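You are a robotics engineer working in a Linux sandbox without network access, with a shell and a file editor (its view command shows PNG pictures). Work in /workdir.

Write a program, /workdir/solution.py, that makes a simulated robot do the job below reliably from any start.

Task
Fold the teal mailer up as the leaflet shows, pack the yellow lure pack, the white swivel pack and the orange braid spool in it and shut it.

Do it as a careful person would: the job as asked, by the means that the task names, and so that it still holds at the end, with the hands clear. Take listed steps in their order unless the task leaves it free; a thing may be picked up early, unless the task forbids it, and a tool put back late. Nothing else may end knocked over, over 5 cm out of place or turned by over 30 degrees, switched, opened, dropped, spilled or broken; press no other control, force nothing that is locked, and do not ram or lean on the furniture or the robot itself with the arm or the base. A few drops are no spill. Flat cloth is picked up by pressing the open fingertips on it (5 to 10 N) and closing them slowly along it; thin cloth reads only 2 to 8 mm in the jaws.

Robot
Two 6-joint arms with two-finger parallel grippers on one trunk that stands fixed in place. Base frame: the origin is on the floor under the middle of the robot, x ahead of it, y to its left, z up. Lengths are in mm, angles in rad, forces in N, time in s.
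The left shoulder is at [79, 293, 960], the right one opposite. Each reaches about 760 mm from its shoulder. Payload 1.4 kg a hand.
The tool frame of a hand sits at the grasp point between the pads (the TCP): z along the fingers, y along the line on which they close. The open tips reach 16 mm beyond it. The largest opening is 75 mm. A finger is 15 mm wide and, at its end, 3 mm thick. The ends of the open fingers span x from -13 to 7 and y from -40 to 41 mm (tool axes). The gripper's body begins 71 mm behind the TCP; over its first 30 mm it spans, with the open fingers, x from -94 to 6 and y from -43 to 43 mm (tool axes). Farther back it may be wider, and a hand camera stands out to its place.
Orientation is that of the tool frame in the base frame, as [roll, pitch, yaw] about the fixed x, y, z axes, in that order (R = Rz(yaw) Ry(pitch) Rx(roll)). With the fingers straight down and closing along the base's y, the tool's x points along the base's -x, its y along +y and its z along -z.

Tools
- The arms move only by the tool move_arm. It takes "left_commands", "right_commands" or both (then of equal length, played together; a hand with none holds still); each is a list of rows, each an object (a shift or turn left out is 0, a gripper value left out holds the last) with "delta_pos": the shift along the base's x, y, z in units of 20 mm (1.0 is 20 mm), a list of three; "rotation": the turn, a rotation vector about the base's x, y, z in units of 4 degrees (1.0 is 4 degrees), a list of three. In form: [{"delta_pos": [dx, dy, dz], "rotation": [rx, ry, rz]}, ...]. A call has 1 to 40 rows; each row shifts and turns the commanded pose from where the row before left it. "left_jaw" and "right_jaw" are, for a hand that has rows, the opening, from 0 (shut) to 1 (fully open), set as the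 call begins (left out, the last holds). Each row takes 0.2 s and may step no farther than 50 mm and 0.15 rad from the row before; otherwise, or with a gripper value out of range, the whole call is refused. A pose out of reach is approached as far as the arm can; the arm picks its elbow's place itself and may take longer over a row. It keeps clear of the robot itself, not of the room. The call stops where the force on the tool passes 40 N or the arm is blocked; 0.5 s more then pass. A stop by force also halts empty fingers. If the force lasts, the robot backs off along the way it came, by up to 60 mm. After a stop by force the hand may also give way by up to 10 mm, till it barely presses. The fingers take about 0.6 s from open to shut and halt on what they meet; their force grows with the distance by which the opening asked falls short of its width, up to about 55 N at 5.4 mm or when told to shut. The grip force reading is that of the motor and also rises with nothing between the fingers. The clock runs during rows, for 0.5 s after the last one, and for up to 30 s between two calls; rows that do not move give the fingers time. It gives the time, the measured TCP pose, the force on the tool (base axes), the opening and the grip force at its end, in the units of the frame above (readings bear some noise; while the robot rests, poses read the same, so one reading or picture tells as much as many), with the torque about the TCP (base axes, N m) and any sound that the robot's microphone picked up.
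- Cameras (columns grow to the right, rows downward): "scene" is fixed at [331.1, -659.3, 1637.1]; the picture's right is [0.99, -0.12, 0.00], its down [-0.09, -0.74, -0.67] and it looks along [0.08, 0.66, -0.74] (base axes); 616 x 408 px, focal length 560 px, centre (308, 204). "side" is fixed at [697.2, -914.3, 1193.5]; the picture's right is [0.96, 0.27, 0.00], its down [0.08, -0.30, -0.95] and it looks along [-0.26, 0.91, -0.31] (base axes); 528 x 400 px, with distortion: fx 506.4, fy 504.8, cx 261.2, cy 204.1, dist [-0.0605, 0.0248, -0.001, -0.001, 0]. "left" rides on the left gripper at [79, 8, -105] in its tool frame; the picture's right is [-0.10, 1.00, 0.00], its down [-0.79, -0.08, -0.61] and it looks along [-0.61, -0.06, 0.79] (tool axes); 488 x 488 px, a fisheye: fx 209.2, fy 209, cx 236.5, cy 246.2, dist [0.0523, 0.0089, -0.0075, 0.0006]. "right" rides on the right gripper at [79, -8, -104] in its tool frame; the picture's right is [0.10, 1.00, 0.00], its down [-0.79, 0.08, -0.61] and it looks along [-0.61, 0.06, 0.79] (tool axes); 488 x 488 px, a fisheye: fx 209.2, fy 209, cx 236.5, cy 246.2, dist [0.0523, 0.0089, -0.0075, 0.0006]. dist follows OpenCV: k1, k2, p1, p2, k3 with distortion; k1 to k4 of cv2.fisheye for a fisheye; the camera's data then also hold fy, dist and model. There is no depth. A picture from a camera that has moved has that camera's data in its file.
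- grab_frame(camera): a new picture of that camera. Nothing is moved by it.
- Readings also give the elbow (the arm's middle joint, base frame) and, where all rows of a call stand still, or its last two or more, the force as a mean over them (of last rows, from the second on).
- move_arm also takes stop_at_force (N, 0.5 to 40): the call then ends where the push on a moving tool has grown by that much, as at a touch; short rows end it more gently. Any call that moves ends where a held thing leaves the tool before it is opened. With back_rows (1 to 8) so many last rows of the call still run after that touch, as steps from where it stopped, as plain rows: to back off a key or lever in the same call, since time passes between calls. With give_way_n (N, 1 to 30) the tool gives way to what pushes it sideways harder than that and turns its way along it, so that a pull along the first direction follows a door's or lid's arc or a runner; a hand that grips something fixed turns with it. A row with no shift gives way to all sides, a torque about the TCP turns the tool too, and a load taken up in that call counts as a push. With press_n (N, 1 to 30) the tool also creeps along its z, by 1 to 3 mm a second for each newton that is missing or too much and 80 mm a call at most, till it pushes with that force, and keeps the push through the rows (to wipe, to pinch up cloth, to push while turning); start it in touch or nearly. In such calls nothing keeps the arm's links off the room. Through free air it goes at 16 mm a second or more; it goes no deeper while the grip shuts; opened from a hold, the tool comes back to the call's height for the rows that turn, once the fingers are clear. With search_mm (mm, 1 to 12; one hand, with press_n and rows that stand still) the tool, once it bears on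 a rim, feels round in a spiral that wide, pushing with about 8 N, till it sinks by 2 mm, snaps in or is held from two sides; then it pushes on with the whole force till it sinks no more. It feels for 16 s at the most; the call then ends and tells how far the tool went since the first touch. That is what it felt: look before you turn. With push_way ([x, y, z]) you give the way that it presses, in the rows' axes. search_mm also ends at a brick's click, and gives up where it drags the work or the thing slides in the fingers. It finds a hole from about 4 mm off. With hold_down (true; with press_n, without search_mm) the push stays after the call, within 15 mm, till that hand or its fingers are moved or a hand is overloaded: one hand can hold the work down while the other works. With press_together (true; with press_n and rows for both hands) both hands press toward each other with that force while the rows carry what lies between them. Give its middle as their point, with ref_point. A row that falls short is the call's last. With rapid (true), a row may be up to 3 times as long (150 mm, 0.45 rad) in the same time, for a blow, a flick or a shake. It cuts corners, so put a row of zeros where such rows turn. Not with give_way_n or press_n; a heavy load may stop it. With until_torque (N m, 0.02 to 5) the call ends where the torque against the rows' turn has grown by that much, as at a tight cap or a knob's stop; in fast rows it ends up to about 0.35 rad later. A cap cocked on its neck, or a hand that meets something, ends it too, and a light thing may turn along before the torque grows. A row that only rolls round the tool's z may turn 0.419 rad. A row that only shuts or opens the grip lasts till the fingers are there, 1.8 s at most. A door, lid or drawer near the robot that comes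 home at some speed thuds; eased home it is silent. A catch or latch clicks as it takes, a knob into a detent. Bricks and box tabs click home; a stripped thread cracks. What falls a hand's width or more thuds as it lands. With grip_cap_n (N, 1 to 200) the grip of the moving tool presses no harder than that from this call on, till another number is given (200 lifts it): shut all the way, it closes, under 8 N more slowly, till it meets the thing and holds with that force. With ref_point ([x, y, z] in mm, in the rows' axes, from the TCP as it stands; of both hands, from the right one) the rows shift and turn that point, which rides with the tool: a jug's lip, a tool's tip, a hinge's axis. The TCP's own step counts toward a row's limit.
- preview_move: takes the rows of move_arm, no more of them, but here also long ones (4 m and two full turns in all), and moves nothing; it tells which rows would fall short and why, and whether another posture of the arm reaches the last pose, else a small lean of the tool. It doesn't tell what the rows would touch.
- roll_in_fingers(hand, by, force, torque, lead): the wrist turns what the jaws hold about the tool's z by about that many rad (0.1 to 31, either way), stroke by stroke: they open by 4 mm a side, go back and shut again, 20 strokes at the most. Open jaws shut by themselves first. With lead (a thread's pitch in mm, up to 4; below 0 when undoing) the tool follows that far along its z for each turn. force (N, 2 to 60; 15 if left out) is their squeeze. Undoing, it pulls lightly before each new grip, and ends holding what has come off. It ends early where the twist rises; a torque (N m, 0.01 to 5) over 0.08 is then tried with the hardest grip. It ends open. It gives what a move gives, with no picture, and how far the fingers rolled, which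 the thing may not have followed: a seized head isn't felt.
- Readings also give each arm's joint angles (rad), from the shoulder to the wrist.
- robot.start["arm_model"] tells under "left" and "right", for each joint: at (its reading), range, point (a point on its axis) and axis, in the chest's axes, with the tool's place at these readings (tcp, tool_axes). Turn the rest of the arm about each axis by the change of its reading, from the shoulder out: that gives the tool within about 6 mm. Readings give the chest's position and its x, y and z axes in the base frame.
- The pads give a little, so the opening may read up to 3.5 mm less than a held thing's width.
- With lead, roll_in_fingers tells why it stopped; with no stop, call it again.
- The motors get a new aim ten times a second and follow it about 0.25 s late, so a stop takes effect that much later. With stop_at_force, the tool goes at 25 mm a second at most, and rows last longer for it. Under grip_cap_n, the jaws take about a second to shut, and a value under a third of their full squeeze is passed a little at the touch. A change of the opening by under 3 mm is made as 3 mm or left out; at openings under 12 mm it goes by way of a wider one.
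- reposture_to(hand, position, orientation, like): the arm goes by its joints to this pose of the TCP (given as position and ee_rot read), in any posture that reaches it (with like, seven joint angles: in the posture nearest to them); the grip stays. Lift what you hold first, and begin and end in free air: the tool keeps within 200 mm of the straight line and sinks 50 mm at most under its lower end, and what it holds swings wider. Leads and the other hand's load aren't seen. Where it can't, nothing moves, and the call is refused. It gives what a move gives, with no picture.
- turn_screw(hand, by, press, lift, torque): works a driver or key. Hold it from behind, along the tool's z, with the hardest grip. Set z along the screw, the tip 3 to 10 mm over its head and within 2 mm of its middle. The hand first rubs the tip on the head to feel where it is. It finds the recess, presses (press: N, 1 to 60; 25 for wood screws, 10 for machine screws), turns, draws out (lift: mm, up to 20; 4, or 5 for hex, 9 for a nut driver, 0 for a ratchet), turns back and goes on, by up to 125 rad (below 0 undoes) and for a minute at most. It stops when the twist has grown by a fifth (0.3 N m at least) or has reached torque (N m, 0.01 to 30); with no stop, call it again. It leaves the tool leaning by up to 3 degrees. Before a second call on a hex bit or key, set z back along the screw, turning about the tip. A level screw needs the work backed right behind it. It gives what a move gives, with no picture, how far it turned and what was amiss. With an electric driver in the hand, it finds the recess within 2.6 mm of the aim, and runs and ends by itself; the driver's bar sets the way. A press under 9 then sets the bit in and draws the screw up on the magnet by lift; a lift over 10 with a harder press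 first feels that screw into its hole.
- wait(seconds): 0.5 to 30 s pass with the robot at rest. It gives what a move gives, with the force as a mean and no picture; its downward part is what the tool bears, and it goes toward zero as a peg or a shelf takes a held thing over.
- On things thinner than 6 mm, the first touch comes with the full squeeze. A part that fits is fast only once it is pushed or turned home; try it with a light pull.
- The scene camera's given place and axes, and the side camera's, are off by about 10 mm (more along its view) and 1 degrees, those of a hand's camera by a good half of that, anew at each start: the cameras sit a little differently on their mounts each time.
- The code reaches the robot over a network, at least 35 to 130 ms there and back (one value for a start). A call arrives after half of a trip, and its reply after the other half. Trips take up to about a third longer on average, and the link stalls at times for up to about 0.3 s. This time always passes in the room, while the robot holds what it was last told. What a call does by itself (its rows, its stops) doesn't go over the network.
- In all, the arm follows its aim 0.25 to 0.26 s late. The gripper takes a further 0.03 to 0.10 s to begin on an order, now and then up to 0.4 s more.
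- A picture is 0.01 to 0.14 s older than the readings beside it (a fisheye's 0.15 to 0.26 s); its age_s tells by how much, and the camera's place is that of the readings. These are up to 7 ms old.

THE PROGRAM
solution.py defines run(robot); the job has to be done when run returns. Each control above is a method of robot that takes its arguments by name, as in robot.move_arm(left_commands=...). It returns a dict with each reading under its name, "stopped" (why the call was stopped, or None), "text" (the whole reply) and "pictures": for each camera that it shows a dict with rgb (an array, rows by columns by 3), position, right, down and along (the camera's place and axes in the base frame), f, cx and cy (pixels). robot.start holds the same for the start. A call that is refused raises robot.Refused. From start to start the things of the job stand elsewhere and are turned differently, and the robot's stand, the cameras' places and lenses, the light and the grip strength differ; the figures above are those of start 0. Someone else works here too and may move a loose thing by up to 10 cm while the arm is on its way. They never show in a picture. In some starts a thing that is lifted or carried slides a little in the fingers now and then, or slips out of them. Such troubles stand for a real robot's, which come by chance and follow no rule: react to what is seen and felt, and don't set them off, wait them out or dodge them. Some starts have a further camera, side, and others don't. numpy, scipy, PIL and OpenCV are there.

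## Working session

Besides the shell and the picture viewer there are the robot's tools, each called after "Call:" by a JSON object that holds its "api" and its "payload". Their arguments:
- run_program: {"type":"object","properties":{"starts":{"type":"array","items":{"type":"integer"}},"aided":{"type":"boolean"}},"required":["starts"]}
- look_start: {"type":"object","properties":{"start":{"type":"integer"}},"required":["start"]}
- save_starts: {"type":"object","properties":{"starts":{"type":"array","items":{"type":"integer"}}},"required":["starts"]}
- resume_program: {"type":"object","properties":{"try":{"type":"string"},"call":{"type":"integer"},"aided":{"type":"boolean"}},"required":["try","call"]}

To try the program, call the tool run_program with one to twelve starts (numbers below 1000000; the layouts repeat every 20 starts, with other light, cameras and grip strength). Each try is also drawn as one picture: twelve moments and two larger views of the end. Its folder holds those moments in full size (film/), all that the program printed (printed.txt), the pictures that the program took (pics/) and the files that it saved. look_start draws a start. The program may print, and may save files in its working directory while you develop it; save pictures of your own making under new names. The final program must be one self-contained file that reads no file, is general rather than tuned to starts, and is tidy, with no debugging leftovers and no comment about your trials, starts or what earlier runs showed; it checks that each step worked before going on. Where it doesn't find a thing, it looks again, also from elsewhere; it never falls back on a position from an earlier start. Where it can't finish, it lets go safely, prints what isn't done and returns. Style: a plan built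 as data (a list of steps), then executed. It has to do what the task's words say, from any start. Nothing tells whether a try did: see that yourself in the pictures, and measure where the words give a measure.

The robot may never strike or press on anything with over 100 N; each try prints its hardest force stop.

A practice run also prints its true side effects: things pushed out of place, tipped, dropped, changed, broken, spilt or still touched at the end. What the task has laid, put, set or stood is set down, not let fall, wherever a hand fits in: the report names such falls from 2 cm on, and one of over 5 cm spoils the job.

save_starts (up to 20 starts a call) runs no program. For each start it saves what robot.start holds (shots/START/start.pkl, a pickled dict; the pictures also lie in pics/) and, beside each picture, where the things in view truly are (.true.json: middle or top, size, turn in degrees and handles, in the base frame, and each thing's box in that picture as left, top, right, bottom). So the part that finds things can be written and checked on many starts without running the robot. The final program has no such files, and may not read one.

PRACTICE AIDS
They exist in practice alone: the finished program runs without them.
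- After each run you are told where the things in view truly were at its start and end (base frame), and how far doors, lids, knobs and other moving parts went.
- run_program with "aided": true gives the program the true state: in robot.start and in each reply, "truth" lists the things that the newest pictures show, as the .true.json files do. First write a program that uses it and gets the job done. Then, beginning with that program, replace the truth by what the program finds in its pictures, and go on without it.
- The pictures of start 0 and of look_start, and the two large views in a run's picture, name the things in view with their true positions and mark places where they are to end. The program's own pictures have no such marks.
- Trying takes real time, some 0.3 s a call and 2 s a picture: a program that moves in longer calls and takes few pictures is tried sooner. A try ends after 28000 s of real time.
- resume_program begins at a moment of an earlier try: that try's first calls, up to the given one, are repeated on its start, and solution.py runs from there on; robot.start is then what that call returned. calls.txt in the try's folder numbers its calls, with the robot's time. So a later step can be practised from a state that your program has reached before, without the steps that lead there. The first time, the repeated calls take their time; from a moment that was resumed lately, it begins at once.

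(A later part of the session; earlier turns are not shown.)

```bash
cd /workdir && cat src/e_a_things.py src/e_job.py src/g_moves.py src/k_plan.py dev/stub.py
```

```text
from d_calib import *
# ---------------------------------------------------------------- the things to pack

LURE, SWIVELS, SPOOL = "yellow lure pack", "white swivel pack", "orange braid spool"
SIZES = {LURE: (105, 36, 20), SWIVELS: (56, 40, 18), SPOOL: (54, 54, 18)}
Thing = namedtuple("Thing", "pose size")
WORK_AREA = (200, -520), (630, 520)


def ramp(values, low, high):
    return np.clip((values - low) / (high - low), 0, 1)


def colour_of(name, view, glare=False):
    """How much each pixel has the named thing's colour, which glare makes paler, and how bright it is."""
    red, green, blue = cv2.split(view.rgb.astype(np.float32))
    total, least, most = red + green + blue + 30, np.minimum(red, blue), np.maximum(red, green)
    if name == LURE:
        yellow = (np.minimum(red, green) - blue) / total * (green > 0.62 * red) * (red > 0.9 * green)
        return ramp(yellow + 0.05 * glare, 0.12, 0.22), most
    if name == SWIVELS:
        return ramp(least / (most + 10) - 0.15 * glare, 0.6, 0.78) * ramp(most, 60, 100), most
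    return ramp((red - green) / total * (1 + 0.8 * glare), 0.125, 0.2), most


def without_print(image):
    return cv2.morphologyEx(np.float32(image), cv2.MORPH_CLOSE, cv2.getStructuringElement(cv2.MORPH_ELLIPSE, (7, 7)))


def shape_of(size, top_only=False):
    length, width, height = np.divide(size, 2)
    outline = [(length, width), (-length, width), (-length, -width), (length, -width)]
    if length == width:
        outline = [1.005 * length * heading(a)[:2] for a in range(0, 360, 15)]
    heights = (height - 0.01 if top_only else -height, height)
    return Shape({"body": Slab(outline, heights=heights)}, cut_sides=False, spacing=4.0, bleed=0.0)


def corners_of(thing):
    return apply(thing.pose, shape_of(thing.size).points)


def sight_thing(view, name, glare):
    """The named thing, lying flat or on its long side below the camera, by its bright top or its outline; or None."""
    colour, brightness = colour_of(name, view, glare)
    length, width, height = SIZES[name]
    cell, level = 2.0, TABLE + 25

    def from_above(image):
        top, seen = view.from_above(np.float32(image), *WORK_AREA, level, cell)
        return top * seen

    count, labels, stats, middles = cv2.connectedComponentsWithStats(np.uint8(from_above(without_print(colour) * view.free) > 0.6))
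    aside = np.linalg.norm(WORK_AREA[0] + middles * cell - view.pose[:2, 3], axis=1) / (view.pose[2, 3] - level)
    areas = stats[:, cv2.CC_STAT_AREA] * cell**2 / (length * width)
    found = []
    for label in [i for i in range(1, count) if 0.3 < areas[i] < 3.5 and aside[i] < 1.7]:
        bright = np.percentile(from_above(brightness)[labels == label], 85)
        image = without_print(colour * ramp(brightness / bright, 0.4, 0.9))
        top = np.uint8((labels == label) & (from_above(image) > 0.6))
        middle, sides, yaw = cv2.minAreaRect(cv2.findNonZero(top if top.any() else np.uint8(labels == label)))
        yaw += 90 * (sides[0] < sides[1])
        ways = [((length, width, height), True, 0.1)]
        if length != width:
            ways += [((length, height, width), True, 0.0), ((length, width, height), False, -0.1)]
        for size, top_only, bonus in ways:
            place = pose(turn(Z, yaw), [*(WORK_AREA[0] + np.multiply(middle, cell)), level - size[2] / 2])
            spread = 12, 12, 12, 0.02, 0.02, 0.25 if length != width else 0.001
            shape = shape_of(size, top_only)
            fit = shape.fit(view, image if top_only else without_print(colour), place, {}, spread, {})
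            score = fit.count / len(shape.points) * (1 if top_only else 2) + bonus
            if fit.share > 0.7 and score > 0.6 and -12 < fit.pose[2, 3] - size[2] / 2 - TABLE < 32:
                found.append((score, Thing(fit.pose, size)))
    return max(found, key=lambda f: f[0])[1] if found else None


def sight_held(view, name, thing):
    """Where a thing is between the fingers, in which it may have slid or tipped; its x lies along the pads."""
    image = without_print(colour_of(name, view)[0])
    fit = shape_of(thing.size).fit(view, image, thing.pose, {}, (8, 1, 4, 0.02, 0.12, 0.02), {}, (16, 8, 4, 2))
    return fit.pose if fit.share > 0.55 else thing.pose
from e_a_things import *
# ---------------------------------------------------------------- keeping track of the mailer

MAILER_SPREAD = np.array([6, 6, 3.5, 0.014, 0.014, 0.035])
SURE = 3.0      # support by which an angle has to beat its rivals
CREASE_RANGES = {"front": (-8, 112), "back": (-8, 112), "lid": (-32, 100), "tuck": (-8, 125), "ear": (-60, 125),
                 "outer": (-8, 100), "inner": (-4, 98), "wing": (-32, 125)}
# Camera places (seen from the spot looked at: azimuth, elevation, distance) that clear a standing lid.
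HIGH_LOOKOUTS = (180, 62, 340), (150, 55, 340), (215, 55, 340)
INTO_MAILER = (170, 72, 300), (150, 68, 280), (200, 68, 280)
OVER_TABLE = (-170, 72), (-140, 55)
TABLE_SPOTS = (420, -180), (330, -40), (500, -60), (420, -340), (300, 150), (400, 260)


def flattened(place):
    return station(*place[:2, 3], yaw_of(place))


def apart(a, b):
    """About how far the mailer's corners lie apart in two poses."""
    return np.linalg.norm(gap(a, b) * [1, 1, 1, 120, 120, 120])


def lookout(spot, azimuth, elevation, distance):
    """The hand's pose that has its camera look at a spot."""
    toward = turn(Z, azimuth) @ turn(-Y, elevation) @ X
    axes = aim(-toward, -Z)
    return pose(axes, spot + distance * toward - axes @ [79, 0, -120])


def creases_of(name):
    """A rim and its inner wall are taken to bend alike."""
    return [name.replace("inner", "rim"), name] if "inner" in name else [name]


def unmoved_by(names):
    return ~MAILER.moves[:, [MAILER.names.index(creases_of(n)[0]) for n in names]].any(1)


def sight_mailer(view, place, angles, unknown, fixed):
    """Fit the mailer near a place, trying all angles for the unknown creases; also gives
    the least margin by which such an angle beat its rivals."""
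    def fitted(place, angles, among, reaches):
        slack = {n: 4.0 if abs(a) > 3 or n in unknown else 1.0 for n, a in angles.items()
                 if among[MAILER.names.index(n)] and n not in fixed}
        return MAILER.fit(view, view.teal, place, angles, MAILER_SPREAD, slack, reaches, among)

    fit = fitted(place, angles, unmoved_by(unknown), (12, 6, 3, 2))
    if not unknown:
        return fit, np.inf
    expected, angles, margins = angles, fit.angles, {}
    for name in (sorted(unknown, key=MAILER.names.index) * 2)[:2 * len(unknown) - 1]:
        choices = np.arange(*CREASE_RANGES[name.split()[-1]], 3.0 / len(creases_of(name)))
        support = MAILER.scan(view, view.teal, fit.pose, angles, creases_of(name), choices)
        best = choices[(support + SURE * (np.abs(choices - expected[name]) < 12)).argmax()]
        near = np.abs(choices - best) <= 15
        margins[name] = support[near].max() - support[~near].max()
        angles.update(dict.fromkeys(creases_of(name), best))
    return fitted(flattened(fit.pose), angles, unmoved_by([]), (6, 3, 2)), min(margins.values())


class Job:
    """What is known of the mailer and the things, and the ways to bring that up to date."""

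    def __init__(self, rig):
        self.rig = rig
        self.box = None
        self.angles = dict.fromkeys(MAILER.names[1:], 0.0)
        self.unknown = set()        # creases that were worked on and not yet seen
        self.worked = set()         # creases that the present step has worked on
        self.fixed = set()          # creases that cannot turn any more
        self.locked = set()         # sides whose tabs have clicked home
        self.things = {}
        self.held = None            # what the right hand carries, in the frame of its fingers' end
        self.origin = None          # the hand's pose where that was picked up
        self.set_down = set()       # things that were set down in the mailer
        self.holder = None          # the hand that pinches the front wall
        self.setbacks = 0           # how often the present step has been tried before
        self.unsettled = False      # a step was broken off

    def expect(self, angles):
        """Note what creases were worked toward; the next pictures will tell."""
        self.angles.update(angles)
        self.unknown |= {n for n in angles if "rim" not in n}
        self.worked |= self.unknown
        self.fixed -= set(angles)
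        self.place(self.box)

    def fix(self, angles):
        self.angles.update(angles)
        self.unknown -= set(angles)
        self.fixed |= set(angles)

    def blocks(self, but=None):
        return MAILER.blocks(self.box, self.angles) + [
            (frame, -np.divide(size, 2), np.divide(size, 2)) for name, (frame, size) in self.things.items() if name != but]

    def inside(self, thing):
        u, v, _ = apply(inverse(self.box), thing.pose[:3, 3])
        return abs(u) < FRONT and abs(v) < SIDE

    def place(self, box):
        """The mailer, with all that is in it, is now here."""
        self.things = {name: Thing(box @ inverse(self.box) @ thing.pose, thing.size) if self.inside(thing) else thing
                       for name, thing in self.things.items()}
        self.box = box
        self.rig.blocks = self.blocks()

    def panel(self, name, **angles):
        """A panel's frame, with some creases at other angles than they have now."""
        return self.box @ MAILER.frames({**self.angles, **angles})[name]

    def see(self, view):
        """Look for the mailer in a picture, first nearby and then all over; whether it is there."""
        prior, among = flattened(self.box), unmoved_by(self.unknown)
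        for far, cell, turns, count in ((16, 4, range(-6, 7, 3), 3), (130, 10, range(-35, 36, 7), 4)):
            places = MAILER.search(view, view.teal, prior, self.angles, far, cell, turns, among)[:count]
            fit, margin = max((sight_mailer(view, p, self.angles, self.unknown, self.fixed) for p in places),
                              key=lambda f: f[0].count * f[0].share)
            if fit.share > 0.6 and fit.count > 50:
                self.angles = fit.angles
                self.place(fit.pose)
                if margin > SURE:
                    self.unknown = set()
                return True
        return False

    def glance(self, hand):
        """Correct the mailer's place by a picture from where the working hand is."""
        before, view = self.box, self.rig.look(hand)
        if not self.see(view):
            raise Trouble("the mailer does not look as it should")
        if apart(before, self.box) > 25:
            raise Trouble("the mailer has moved")
        return view

    def look_from(self, hand, target):
        q = self.rig.arms[hand].reach(target)
        if q is None or self.rig.clearance(hand, [q], self.rig.arms[hand].width)[0] < 15:
            return None
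        self.rig.travel(hand, q)
        return self.rig.look(hand)

    def observe(self, hand, spot=None, azimuth=None, elevation=40, distance=250):
        """Look at a spot of the mailer, by default the hand's side, till nothing is in doubt."""
        spot = (0, SIGN[hand] * 55, 45) if spot is None else spot
        azimuth = SIGN[hand] * 129 if azimuth is None else azimuth
        targets = [flattened(self.box) @ lookout(spot, azimuth + swing, elevation + rise, distance)
                   for swing, rise in ((0, 0), (25, 10), (-30, 0))]
        targets += [lookout(self.box[:3, 3], *way) for way in HIGH_LOOKOUTS]
        seen = 0
        for target in targets:
            view = self.look_from(hand, target)
            seen += view is not None and self.see(view)
            if seen and (not self.unknown or seen == 3):
                break
        if not seen:
            raise Trouble("the mailer was not found")
        self.unknown = set()

    def find_flat(self):
        """Find the flat blank, wherever it lies."""
        for overview in OVERVIEWS:
            self.rig.travel("left", overview, OPENING)
            view = self.rig.look("left")
            rough, share = find_blank(view)
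            if share > 0.4:
                self.box = rough
                if self.see(view):
                    return
        raise Trouble("the flat mailer was not found")

    def look_for(self, view, names):
        """Note where these things are in a picture; returns those that it does not show."""
        found = {name: sight_thing(view, name, False) or sight_thing(view, name, True) for name in names}
        self.things.update({name: thing for name, thing in found.items() if thing is not None})
        self.place(self.box)
        return [name for name in names if found[name] is None]

    def find(self, *names):
        """Look for things where they were, then all over the table and in the mailer."""
        into_mailer = [("left", flattened(self.box) @ lookout((0, 0, 10), *way)) for way in INTO_MAILER]
        over_table = [("right", lookout((x, y, TABLE), *way, 290)) for way in OVER_TABLE for x, y in TABLE_SPOTS]
        known = [self.things[name] for name in names if name in self.things]
        targets = over_table[:2] + into_mailer + over_table[2:]
        if known and self.inside(known[0]):
            targets = into_mailer + over_table
        elif known:
            targets = [("right", lookout(known[0].pose[:3, 3], *way, 240)) for way in OVER_TABLE] + targets
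        for hand, target in targets:
            self.rig.travel(OTHER[hand], PARK[OTHER[hand]])
            view = self.look_from(hand, target)
            if view is not None and hand == "right":
                names = self.look_for(view, names)
            elif view is not None and self.see(view):
                names = [name for name in self.look_for(view, {*names, *self.set_down}) if name in names]
            if not names:
                return
        raise Trouble(f"the {names[0]} was not found")
from e_job import *
# ---------------------------------------------------------------- moves


def finger(place, azimuth, elevation, camera):
    """Fingers' end at a place, the hand lying toward the azimuth at that elevation."""
    e = np.radians(elevation)
    return pose(aim(-np.cos(e) * heading(azimuth) - np.sin(e) * Z, camera), place)


def above(target, height):
    return pose(place=height * Z) @ target


def behind(target, distance):
    return target @ pose(place=-distance * Z)


def crease_frame(outward, distance, along=0.0):
    """Frame on a crease of the flat blank: x toward the flap, y along the crease."""
    return pose(turn(Z, outward)) @ pose(place=(distance, along, 0))


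def on_flap(angle, radius, off):
    """A point off the outer face of a flap that stands at this angle, in its crease's frame."""
    return turn(-Y, angle) @ [radius, 0, -off]


def arc(*marks, step=12):
    """Marks that begin with an angle, with more filled in between them."""
    path = [marks[0]]
    for a, b in zip(marks, marks[1:]):
        path += list(np.linspace(a, b, int(abs(b[0] - a[0]) / step) + 2)[1:])
    return path


def press(rig, hand, target, force):
    """Set the fingers down at the target and bear on it."""
    rig.slide(hand, above(target, 5), step=15)
    rig.slide(hand, target)
    rig.push[hand] = -force * Z
    rig.hold(hand, rows=2)


def let_up(rig, hand, height):
    rig.push[hand] = np.zeros(3)
    rig.slide(hand, above(rig.aim(hand), height), step=12)


def scoop(rig, hand, start, end):
    """Slide the shut fingers just over the table, under a flap's raised edge."""
    rig.slide(hand, above(start, 6), step=15)
    rig.slide(hand, start)
    rig.settle(hand)
    rig.slide(hand, end, step=5)


def sweep(rig, hand, crease, path, camera, azimuth=0, force=0.0, most=0.0):
    """Push a flap round its crease along (angle, radius, hand's elevation) marks, with
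    just the force that it takes; returns that force."""
    for angle, radius, elevation in path:
        way = crease[:3, :3] @ turn(-Y, angle) @ Z
        rig.push[hand] = way * force
        rig.slide(hand, crease @ finger(on_flap(angle, radius, 3.5), azimuth, elevation, camera), step=6)
        short = rig.insist(hand, way, most, within=2.0, tries=3)
        force = max(rig.push[hand] @ way + 0.2 * min(short, 0), 0)
    return force
from j_shut import *
# ---------------------------------------------------------------- the plan

Step = namedtuple("Step", "text action done")
TRIES = 5


def bent(crease, least, most=180):
    return lambda job: least <= job.angles[crease] <= most


def make_plan():
    plan = [
        Step("find the mailer and learn the arms", get_bearings, lambda job: len(job.things) == len(SIZES)),
        Step("lay the blank out", lay_out_blank, laid_out),
        Step("bend the front wall's edge up", start_front_wall, bent("front", 7)),
        Step("bend the tuck's edge up", start_tuck, bent("tuck", 8)),
        Step("raise the back wall", raise_back_wall, bent("back", 80)),
        Step("raise the front wall", raise_front_wall, bent("front", 74)),
    ]
    plan += [Step(f"fold the {hand} {wall} ear in", partial(fold_ear, hand=hand, wall=wall), bent(f"{hand} {wall} ear", 66))
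             for hand in HANDS for wall in ("front", "back")]
    plan += [Step(f"roll the {hand} side over its ears", partial(roll_side, hand=hand),
                  lambda job, hand=hand: hand in job.locked) for hand in ("right", "left")]
    plan += [Step(f"pack the {name}", partial(pack, name=name), partial(packed, name=name)) for name in SIZES]
    plan += [Step("clear the way for the tuck and the wings", tidy_contents, all_stowed),
             Step("fold the tuck", fold_tuck, bent("tuck", 50))]
    plan += [Step(f"fold the {hand} wing in", partial(fold_wing, hand=hand), bent(f"{hand} wing", 87))
             for hand in ("right", "left")]
    plan += [Step("lower the lid", lower_lid, bent("lid", 22)), Step("tuck the lid in", tuck_in, bent("lid", 87))]
    return plan


def get_bearings(job):
    job.box = calibrate(job.rig)
    job.find(*SIZES)
    job.rig.travel("right", PARK["right"])


def withdraw(job):
    """Take both hands off the work and out of the way."""
    rig = job.rig
    for hand in sorted(HANDS, key=lambda h: h == job.holder):
        arm = rig.arms[hand]
        rig.push[hand] = np.zeros(3)
        rig.hold(hand)
        if hand == "right" and job.held is not None:
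            put_back(job)
        if hand == job.holder:
            let_go(job)
            continue
        if arm.width < 14:
            rig.hold(hand, rows=2, jaws={hand: 14}, grip_cap_n=200)
        rig.travel(hand, PARK[hand])


def hands_clear(job):
    return job.held is None and all(np.linalg.norm(gap(arm.tip(), PARK[hand])[:3]) < 40
                                    for hand, arm in job.rig.arms.items())


def carry_out(job, step):
    """Try a step till it is seen to be done; whether it is."""
    job.worked = set()
    for job.setbacks in range(TRIES):
        try:
            if job.unsettled:
                withdraw(job)
                if job.box is not None:
                    job.unknown |= job.worked - job.fixed
                    job.observe("left")
                job.unsettled = False
            if not step.done(job):
                step.action(job)
            if step.done(job):
                return True
            print(f"Not yet done: {step.text}.")
        except (Trouble, job.rig.robot.Refused) as trouble:
            print(f"Trouble trying to {step.text}: {trouble}.")
            job.unsettled = True
    return False


def run(robot):
    job, plan = Job(Rig(robot)), make_plan()
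    while plan and carry_out(job, plan[0]):
        plan.pop(0)
    if not carry_out(job, Step("take the hands away", withdraw, hands_clear)):
        print("The hands are not clear.")
    print("Not done: " + "; ".join(step.text for step in plan) + "." if plan else "The mailer is packed and shut.")
import sys; sys.path.insert(0,'/workdir/dev')
from devlib import *
def run(robot): execute(robot,tries=3)
```

```bash
cd /workdir && cat src/h_steps.py
```

```text
from g_moves import *
# ---------------------------------------------------------------- steps: the flat blank

TURNING = station(345, 185)
RAISING = station(378, 162, 105)
STATIONS = {"left": station(420, 130), "right": station(420, 238)}      # by the hand that works
PACKING = station(405, 95)


def upright(rig, place):
    """The left hand pointing down at a place, leaning as far as its reach needs."""
    away = np.r_[place[:2] - rig.arms["left"].points[0, :2], 0]
    lean = np.radians(np.clip((np.linalg.norm(away) - 400) * 0.2, 0, 35))
    away = unit(away)
    return pose(aim(away * np.sin(lean) - Z * np.cos(lean), -away), place + 5.5 * np.sin(lean) * Z)


def drag_blank(job, shift):
    rig, start = job.rig, job.box[:3, 3] + CARD / 2 * Z
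    rig.travel("left", upright(rig, start + 40 * Z), 0)
    press(rig, "left", upright(rig, start), 6)
    rig.push["left"] = 3 * unit(shift) - 6 * Z
    rig.slide("left", upright(rig, start + shift), step=5)
    rig.push["left"] = -6 * Z
    rig.hold("left")
    let_up(rig, "left", 40)


def spin_blank(job, by):
    """Turn the blank by pushing on the end of a lid wing."""
    rig, side = job.rig, np.sign(by)

    def at(angle, v, height=0):
        turned = job.box @ about((-70, 0, 0), turn(Z, angle))
        return upright(rig, apply(turned, (175, -side * v, height - CARD / 2)))

    rig.travel("left", at(0, 145, 40), 0)
    press(rig, "left", at(0, 145), 3)
    for angle in np.linspace(0, by, int(abs(by) / 15) + 2):
        rig.push["left"] = 1.5 * side * turn(Z, angle) @ job.box[:3, 1] - 3 * Z
        rig.slide("left", at(angle, 134), step=5)
    rig.push["left"] = np.zeros(3)
    rig.slide("left", at(by, 140, 40))


def lay_out_blank(job):
    """Bring the blank to where one hand can get behind the lid and the other before it."""
    job.rig.travel("right", PARK["right"])
    for _ in range(12):
        job.find_flat()
        left = wrap(yaw_of(RAISING) - yaw_of(job.box))
        shift = ((TURNING if left > 75 else RAISING)[:3, 3] - job.box[:3, 3]) * (1, 1, 0)
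        if np.linalg.norm(shift) > (14 if abs(left) < 6 else 25):
            drag_blank(job, shift + 8 * unit(shift))
        elif abs(left) >= 6:
            spin_blank(job, min(left, 55))
        else:
            return


def laid_out(job):
    return apart(job.box, RAISING) < 35


def start_flap(job, name, crease, length, force, grip, camera, most, seen_from):
    """Give a flat flap its first bend: one finger stands behind the crease, the other
    squeezes the flap's edge and tips it up."""
    rig, arm = job.rig, job.rig.arms["left"]

    def straddle(tilt, width):
        lean = turn(-Y, tilt)
        foot = np.array([length + 4 - OPENING, 0, CARD / 2])
        return job.box @ crease @ pose(lean @ aim(-Z, camera), foot + lean @ [width / 2, 0, 0])

    if job.angles["back"] < 35 and not laid_out(job):
        lay_out_blank(job)
    rig.travel("right", PARK["right"])
    rig.travel("left", above(straddle(-2.3, OPENING), 50), OPENING)
    job.glance("left")
    rig.slide("left", above(straddle(-2.3, OPENING), 8))
    rig.settle("left")
    press(rig, "left", straddle(-2.3, OPENING), force)
    job.expect({name: job.angles[name]})
    rig.hold("left", rows=14, jaws={"left": 0}, grip_cap_n=grip)
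    for tilt in (0, 3, 6, *np.linspace(10, most, 4)):
        rig.slide("left", straddle(tilt, arm.width))
        rig.log(tilt)
        if arm.width < length - 10:
            break
    else:
        rig.wait(10)
        job.expect({name: 14})
    rig.hold("left", rows=2, jaws={"left": OPENING}, grip_cap_n=200)
    let_up(rig, "left", 70)
    job.observe("left", apply(crease, (length / 2, 0, 0)), seen_from, 32, 220)


def start_front_wall(job):
    start_flap(job, "front", crease_frame(180, FRONT, -25), WALL, 24, 10, -Y, 28, 115)


def start_tuck(job):
    start_flap(job, "tuck", crease_frame(0, LID_END), 51.5, 22, 9, Y, 21, 150)


# ---------------------------------------------------------------- steps: walls and ears

def raise_back_wall(job):
    """Lift the lid from its end until the back wall stands, then fold that far past upright."""
    rig, flat = job.rig, job.angles["back"] < 35
    if flat and (job.angles["tuck"] < 8 or not laid_out(job)):
        start_tuck(job)
    rig.travel("left", job.box @ finger((290, 0, 50), 0, 35, Y), 0)
    rig.travel("right", job.box @ finger((-25, 0, 65), 170, 38, Y), 0)
    job.glance("right")
    press(rig, "right", job.box @ finger((-25, 0, 3.5), 170, 38, Y), 18)
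    job.glance("left")
    if flat:
        crease = job.box @ crease_frame(0, FRONT)
        scoop(rig, "left", *(job.box @ finger((u, 0, 2.5), 0, 35, Y) for u in (280, 245)))
        job.expect({"back": 66})
        lift = ((3, 170, 35), (5, 148, 35), (20, 144, 33), (42, 140, 28), (50, 105, 28))
        sweep(rig, "left", crease, [*lift, *arc((60, 72, 28), (90, 70, 35), (125, 70, 45))], Y, 0, 1, 6)
        rig.wait(4)
        sweep(rig, "left", crease, ((90, 70, 35), (50, 65, 28), (12, 170, 28)), Y)
        job.glance("left")
        if job.angles["back"] < 40:
            raise Trouble("the lid did not come up")
    crease = job.box @ crease_frame(0, FRONT)
    sweep(rig, "left", crease, ((15, 130, 28), (25, 48, 28)), Y)
    job.expect({"back": 92, "lid": -8, "left back ear": -38, "right back ear": -38})
    force = sweep(rig, "left", crease, arc((75, 48, 30), (140, 48, 55)), Y, 0, 1, 10)
    force = sweep(rig, "left", crease, arc((144, 48, 57), (158, 48, 58), step=4), Y, 0, force, 20)
    rig.wait(20)
    rig.log('held', force)
    sweep(rig, "left", crease, ((120, 48, 45), (90, 48, 35), (60, 60, 30)), Y)
    let_up(rig, "right", 70)
    rig.slide("left", job.box @ finger((130, 30, 160), 0, 45, Y), step=25)
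    job.observe("right", (20, 0, 40), 185, 35, 270)


def raise_front_wall(job):
    rig = job.rig
    if job.setbacks and job.angles["front"] < 15:
        start_front_wall(job)
    rig.travel("right", job.box @ finger((-135, 25, 60), 175, 38, Y), 0)
    rig.travel("left", job.box @ finger((-25, 25, 150), 90, 85, Y), 0)
    rig.slide("left", job.box @ finger((-20, 25, 50), 90, 85, Y), step=20)
    job.glance("left")
    rig.slide("left", job.box @ finger((20, 25, 10), 180, 86, Y))
    press(rig, "left", job.box @ finger((20, 25, 1.5), 180, 86, Y), 22)
    job.glance("right")
    crease = job.box @ crease_frame(180, FRONT, -25)
    job.expect({"front": 83})
    scoop(rig, "right", *(crease @ finger((r, 0, 2.5), -5, 38, -Y) for r in (72, 48)))
    sweep(rig, "right", crease, arc((15, 48, 36), (45, 48, 33), (90, 48, 35), (143, 44, 42)), -Y, -5, 2, 10)
    rig.insist("right", crease[:3, :3] @ turn(-Y, 143) @ Z, 12)
    rig.wait(15)
    sweep(rig, "right", crease, ((120, 44, 38), (90, 44, 35), (60, 60, 35)), -Y, -5)
    let_up(rig, "right", 40)
    let_up(rig, "left", 30)
    rig.slide("left", *(job.box @ finger(p, 180, 86, Y) for p in ((-5, 25, 75), (-25, 25, 120))), step=12)
    rig.travel("right", PARK["right"])
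    job.observe("left")


def take_hold(job, hand, along=55, lean=28):
    """Pinch the front wall from above, the hand leaning to its own side."""
    rig, side, tilt = job.rig, SIGN[hand], np.radians(lean)
    axes = aim(np.cos(tilt) * X - side * np.sin(tilt) * Y, side * Y)
    grip = MAILER.frames({"front": 89})["front"] @ pose(axes, (-FRONT - 33, side * along, 0))

    def at(height):
        return job.box @ pose(place=(-40 * np.cos(np.radians(job.angles["front"])), 0, height)) @ grip

    rig.travel(hand, at(70), 36)
    job.glance(hand)
    rig.slide(hand, at(32))
    rig.settle(hand, 1.5)
    rig.slide(hand, at(0))
    rig.hold(hand, rows=3, jaws={hand: 0})
    job.holder, job.angles["front"] = hand, 89
    job.place(rig.aim(hand) @ inverse(grip))
    if not holds(job):
        raise Trouble("the front wall is not between the fingers")


def holds(job):
    arm = job.rig.arms[job.holder]
    u, v, z = apply(inverse(job.box), arm.tip()[:3, 3])
    job.rig.log('holds', round(u), round(v), round(z), arm.width, hands=[])
    return arm.width < 6 and abs(u + FRONT) < 12 and abs(v) < 80 and 15 < z < 50


def carry(job, goal):
    """Slide the pinched mailer over the table."""
    rig, hand = job.rig, job.holder
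    grip = inverse(flattened(job.box)) @ rig.aim(hand)
    rig.push[hand] = -1.5 * Z
    rig.slide(hand, *(between(flattened(job.box), goal, k) @ grip for k in np.linspace(0, 1, 7)[1:]), step=10)
    job.place(goal)


def let_go(job):
    rig, hand = job.rig, job.holder
    if hand is not None:
        job.holder = None
        rig.push[hand] = np.zeros(3)
        rig.hold(hand)
        rig.hold(hand, rows=2, jaws={hand: 25})
        let_up(rig, hand, 70)
        rig.travel(hand, PARK[hand])


def move_mailer(job, goal):
    """Slide the mailer to a station with a hand that can reach it; the hand keeps its hold."""
    rig = job.rig
    if job.holder is None:
        across = yaw_of(job.box) > 45
        hand = "right" if yaw_of(job.box) < -45 else "left"
        rig.travel(OTHER[hand], PARK[OTHER[hand]])
        take_hold(job, hand, *((30, 0) if across else ()))
    rig.travel(OTHER[job.holder], PARK[OTHER[job.holder]])
    carry(job, goal)


def hold_for(job, hand, goal):
    """Have the other hand hold the mailer down at a station, and look at it."""
    rig, holder, near = job.rig, OTHER[hand], 10 if job.setbacks else 22
    if job.holder == holder and apart(job.box, goal) < near and holds(job):
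        return
    if job.holder == hand or abs(yaw_of(job.box)) > 45:
        move_mailer(job, goal)
    if job.holder != holder or not holds(job):
        let_go(job)
        rig.travel(hand, PARK[hand])
        take_hold(job, holder)
    if apart(job.box, goal) > near:
        move_mailer(job, goal)
    rig.push[holder] = -12 * Z
    rig.hold(holder, rows=2)
    job.observe(hand)
    if apart(job.box, goal) > 40 or not holds(job):
        raise Trouble("the mailer slipped in the fingers")


def fold_ear(job, hand, wall):
    """Push an ear round its upright crease, well past square."""
    hold_for(job, hand, STATIONS[hand])
    rig, side, ear = job.rig, SIGN[hand], f"{hand} {wall} ear"
    frame = job.panel(wall)
    height = FRONT + 16 if wall == "back" else -FRONT - 20
    axes = (job.box @ finger((0, 0, 0), side * 113, 33, heading(side * 203)))[:3, :3]
    outside = pose(place=job.box[:3, :3] @ (0, side * 75, 25))
    start, goal = min(job.angles[ear], 45) - 20, 130 + 4 * job.setbacks

    def touch(angle, radius=38):
        out, _, up = on_flap(angle, radius, 5)
        return pose(axes, apply(frame, (height, side * (EAR + out), up)))

    rig.travel(hand, outside @ touch(start, 50), 0)
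    job.glance(hand)
    frame = job.panel(wall)
    job.expect({ear: 80})
    rig.slide(hand, touch(start, 62), touch(start), step=12)
    for angle in (*np.arange(start + 20, goal - 12, 25), goal):
        way = frame[:3, :3] @ turn(side * X, angle) @ Z
        rig.push[hand] = 1.5 * way
        rig.slide(hand, touch(angle - 15), touch(angle), step=6)
    rig.insist(hand, way, 4)
    rig.wait(10)
    rig.log('held', hands=[hand])
    rig.push[hand] = np.zeros(3)
    rig.slide(hand, touch(110), touch(80), touch(55), outside @ touch(20))
    job.observe(hand)


# ---------------------------------------------------------------- steps: the double side walls

def nudge_back_wall(job, hand):
    """Push the back wall upright from behind, so that its ear fits under the rim."""
    rig, side = job.rig, SIGN[hand]

    def touch(angle, along):
        place = apply(crease_frame(0, FRONT), on_flap(angle, 36, 7) + (0, side * along, 0))
        return job.box @ finger(place, side * 90, 26, -X)

    rig.travel(hand, above(touch(58, 150), 20), 0)
    job.glance(hand)
    rig.slide(hand, touch(58, 100), touch(58, 80), step=12)
    rig.slide(hand, touch(74, 80), step=4)
    rig.push[hand] = -1.5 * Z - job.box[:3, 0]
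    rig.slide(hand, touch(91, 80), step=4)
    rig.insist(hand, -job.box[:3, 0], 6)
    rig.log('nudge', hands=[hand])
    rig.push[hand] = np.zeros(3)
    rig.slide(hand, touch(68, 80), above(touch(68, 150), 20))
    job.expect({"back": 88})


def astride(job, hand, x, z, lean, slant, width, swing=0):
    """The hand with its inner fingertip x outside its side's crease and z over it."""
    side = SIGN[hand]
    axes = turn(Z, side * swing) @ turn(Y, lean)
    return job.box @ crease_frame(side * 90, SIDE) @ pose(
        axes @ turn(-side * X, slant) @ aim(-Z, side * Y), [x, 0, z] + axes[:, 0] * width / 2)


def push_side(job, hand, angle, radius, centre, force, lean, slant, width, swing=0):
    """Bring the inner fingertip to an angle about a centre, pushing on round it."""
    x, _, z = on_flap(angle, radius, 0) + centre
    job.rig.push[hand] = job.box[:3, :3] @ turn(Z, SIGN[hand] * 90) @ turn(-Y, angle) @ Z * force
    job.rig.slide(hand, astride(job, hand, x, z, lean, slant, width, swing), step=6, jaw=width)


def raise_side(job, hand):
    """Get a finger under a flat side, the other hand tipping the mailer, and stand it up."""
    rig, holder = job.rig, OTHER[hand]
    rig.travel(hand, astride(job, hand, 150, 45, 52, 0, 0, 15), 0)
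    job.glance(hand)
    grip = rig.aim(holder)
    rig.push[holder] = np.zeros(3)
    rig.slide(holder, above(about(grip[:3, 3], turn(SIGN[hand] * job.box[:3, 0], 3.5)) @ grip, 9))
    scoop(rig, hand, *(astride(job, hand, x, 4, 52, 0, 0, 15) for x in (135, 106)))
    rig.slide(holder, grip)
    rig.push[holder] = -12 * Z
    rig.hold(holder, rows=2)
    rig.log('under', hands=[hand])
    job.expect({f"{hand} outer": 90, f"{hand} rim": 12, f"{hand} inner": 11})
    for angle, slant, width, swing in ((15, 0, 0, 15), (35, 5, 0, 10), (55, 12, 0, 5), (70, 18, 30, 0),
                                       (85, 22, 58, 0), (100, 27, 58, 0)):
        push_side(job, hand, angle, 101, (0, 0, 0), 1.2, 53, slant, width, swing)
    job.fix({f"{hand} front ear": 90, f"{hand} back ear": 90})
    job.unknown.remove(f"{hand} inner")
    job.glance(hand)
    if job.angles[f"{hand} outer"] < 65:
        job.expect({f"{hand} outer": 0, f"{hand} inner": 0})
        raise Trouble(f"the {hand} side did not come up")


def squeeze_side(job, hand):
    """Press the inner wall against the outer one and stroke it down till its tabs click."""
    rig = job.rig
    rig.push[hand] = -0.5 * Z
    for width in (42, 30, 20):
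        rig.hold(hand, rows=2, jaws={hand: width})
        rig.slide(hand, astride(job, hand, 2 - width, 18, 0, 35, width), step=4)
    for _ in range(4):
        rig.hold(hand, rows=2, jaws={hand: 14})
        rig.slide(hand, astride(job, hand, -12, 18, 0, 35, 14), step=4)
        rig.log(14, hands=[hand])
        rig.hold(hand, rows=5, jaws={hand: 9}, grip_cap_n=7)
        rig.log('shut', rig.robot.last[hand + '_grasp_force'], hands=[hand])
        rig.push[hand] = -7 * Z
        rig.slide(hand, astride(job, hand, -7, 8, 0, 35, 9), step=2)
        rig.log('drag', rig.robot.last[hand + '_grasp_force'], hands=[hand])
        rig.push[hand] = np.zeros(3)
        rig.hold(hand, rows=2)
        if "click" in rig.heard:
            break
    rig.hold(hand, rows=2, jaws={hand: 30}, grip_cap_n=200)
    rig.log('open', hands=[hand])
    let_up(rig, hand, 72)


def press_rim(job, hand):
    rig = job.rig
    top = pose(turn(-Y, 35) @ aim(-Z, -X), (0, SIGN[hand] * (SIDE - 3), WALL + 5))
    rig.hold(hand, rows=3, jaws={hand: 0})
    rig.slide(hand, above(job.box @ top, 20))
    job.glance(hand)
    if job.angles[f"{hand} outer"] > 80:
        rig.slide(hand, above(job.box @ top, 6))
        rig.settle(hand)
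        press(rig, hand, job.box @ top, 5)
        if rig.miss(hand)[2] > -7:
            rig.push[hand] = -18 * Z
            rig.hold(hand, rows=3)
        rig.log('rim', hands=[hand])
        let_up(rig, hand, 25)
    rig.slide(hand, pose(place=job.box[:3, :3] @ (-20, SIGN[hand] * 70, 30)) @ rig.aim(hand), step=20)


def roll_side(job, hand):
    """Roll a side over its ears, one finger on the inner wall and one outside, and lock it."""
    rig, (outer, rim, inner) = job.rig, (f"{hand} {name}" for name in ("outer", "rim", "inner"))
    if not job.setbacks:
        rig.heard = ""
    hold_for(job, hand, STATIONS[hand])
    if job.angles["back"] < 86 and job.angles[outer] < 30 and not job.locked:
        nudge_back_wall(job, hand)
    rolled, hinge = job.angles[rim] + job.angles[inner], (-3, 0, WALL)
    marks = [mark for mark in ((127, 50), (147, 42), (162, 35), (177, 26)) if mark[0] > min(rolled + 50, 160)]
    if rolled < 45 or job.angles[outer] < 25:
        raise_side(job, hand)
    else:
        x, _, z = on_flap(marks[0][0], 44, 0) + hinge
        rig.travel(hand, astride(job, hand, x + 95, z + 10, marks[0][1], 35, 58), 58)
        job.glance(hand)
    job.expect({outer: 90, rim: 90, inner: 90})
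    for angle, lean in marks:
        push_side(job, hand, angle, 44, hinge, 1.8, lean, 35, 58)
    rig.log('over', hands=[hand])
    rig.push[hand] = -2.5 * Z
    rig.slide(hand, *(astride(job, hand, -48, z, lean, 35, 54) for z, lean in ((48, 17), (36, 9), (26, 3), (18, 0))),
              step=5, jaw=54)
    if rig.insist(hand, -Z, 8, within=1.5) > 8:
        let_up(rig, hand, 60)
        raise Trouble(f"the {hand} inner wall does not go down")
    rig.log('down', hands=[hand])
    squeeze_side(job, hand)
    press_rim(job, hand)
    job.expect({outer: 90, rim: 90, inner: 90})
    job.observe(hand)
    if "click" in rig.heard and job.angles[outer] > 80 and job.angles[rim] + job.angles[inner] > 100:
        job.locked.add(hand)
        job.fix({outer: 90, rim: 91, inner: 88, "front": 89, "back": 88})
```

View /workdir/runs/072_start103/film.png

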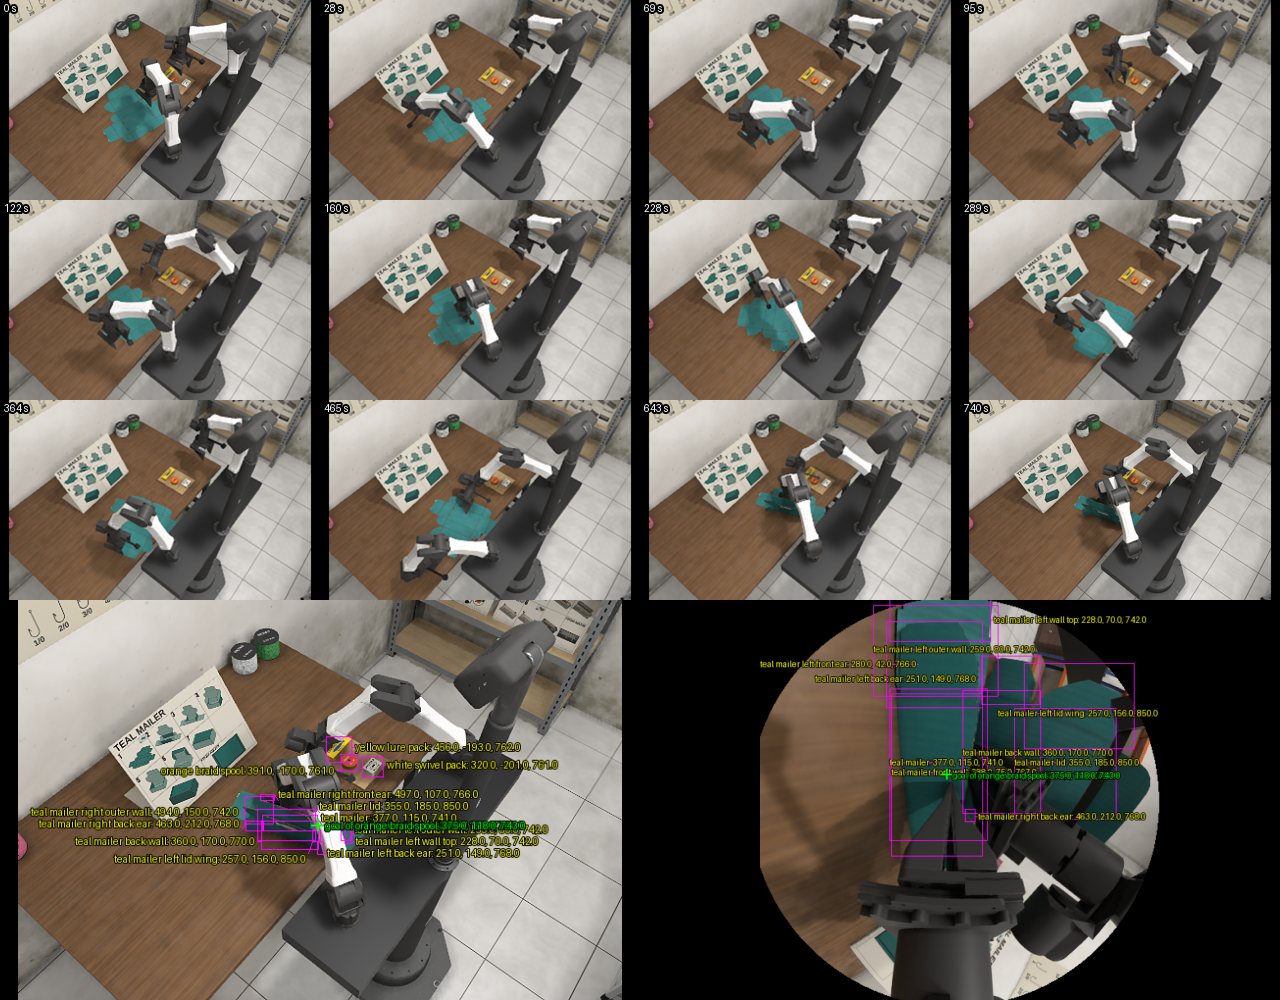

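```bash
cd /workdir && ls runs/072_start103 runs/072_start103/pics | head -90; wc runs/072_start103/calls.txt; tail -60 runs/072_start103/calls.txt | cut -c1-300
```

```text
runs/072_start103:
calls.txt
film
film.png
pics
printed.txt
solution.py

runs/072_start103/pics:
000_left.json
000_left.png
000_right.json
000_right.png
000_scene.json
000_scene.png
000_side.json
000_side.png
004_left.json
004_left.png
007_left.json
007_left.png
010_left.json
010_left.png
014_left.json
014_left.png
017_left.json
017_left.png
021_left.json
021_left.png
024_left.json
024_left.png
028_left.json
028_left.png
031_left.json
031_left.png
035_left.json
035_left.png
038_left.json
038_left.png
042_left.json
042_left.png
045_left.json
045_left.png
049_left.json
049_left.png
053_left.json
053_left.png
056_left.json
056_left.png
060_left.json
060_left.png
063_left.json
063_left.png
067_right.json
067_right.png
071_right.json
071_right.png
074_right.json
074_right.png
078_right.json
078_right.png
081_right.json
081_right.png
085_right.json
085_right.png
088_right.json
088_right.png
092_right.json
092_right.png
096_right.json
096_right.png
099_right.json
099_right.png
103_right.json
103_right.png
106_right.json
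106_right.png
110_right.json
110_right.png
113_right.json
113_right.png
117_right.json
117_right.png
120_right.json
120_right.png
123_right.json
123_right.png
130_right.json
130_right.png
135_left.json
 468 1872 9481 runs/072_start103/calls.txt
409 661.1 s move_arm
410 667.3 s move_arm
411 668.1 s move_arm
412 669.3 s move_arm
413 673.8 s move_arm
414 678.3 s move_arm
415 679.6 s wait
416 679.8 s grab_frame
417 683.2 s move_arm
418 685.4 s move_arm
419 687.2 s move_arm
420 688.5 s wait
421 688.5 s grab_frame
422 690.9 s move_arm
423 691.7 s move_arm
424 692.5 s move_arm
425 693.5 s move_arm
426 694.7 s wait
427 694.8 s grab_frame
428 696.4 s move_arm
429 697.1 s move_arm
430 697.9 s move_arm
431 698.8 s move_arm
432 699.6 s move_arm
433 700.4 s move_arm
434 701.2 s move_arm
435 702.8 s move_arm
436 704.0 s move_arm
437 705.0 s move_arm
438 706.2 s move_arm
439 707.2 s move_arm
440 708.2 s move_arm
441 709.2 s move_arm
442 710.2 s move_arm
443 711.2 s move_arm
444 712.2 s move_arm
445 713.1 s move_arm
446 714.2 s move_arm
447 715.0 s move_arm
448 715.8 s move_arm
449 716.8 s move_arm
450 718.6 s move_arm
451 719.4 s move_arm
452 720.3 s move_arm
453 722.1 s move_arm
454 722.9 s move_arm
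455 723.9 s move_arm
456 725.6 s move_arm
457 726.4 s move_arm
458 727.4 s move_arm
459 729.1 s move_arm
460 729.9 s move_arm
461 730.9 s move_arm
462 732.6 s move_arm
463 733.4 s move_arm
464 734.5 s move_arm
465 736.3 s move_arm
466 737.1 s move_arm
467 738.1 s move_arm
468 739.8 s move_arm
```

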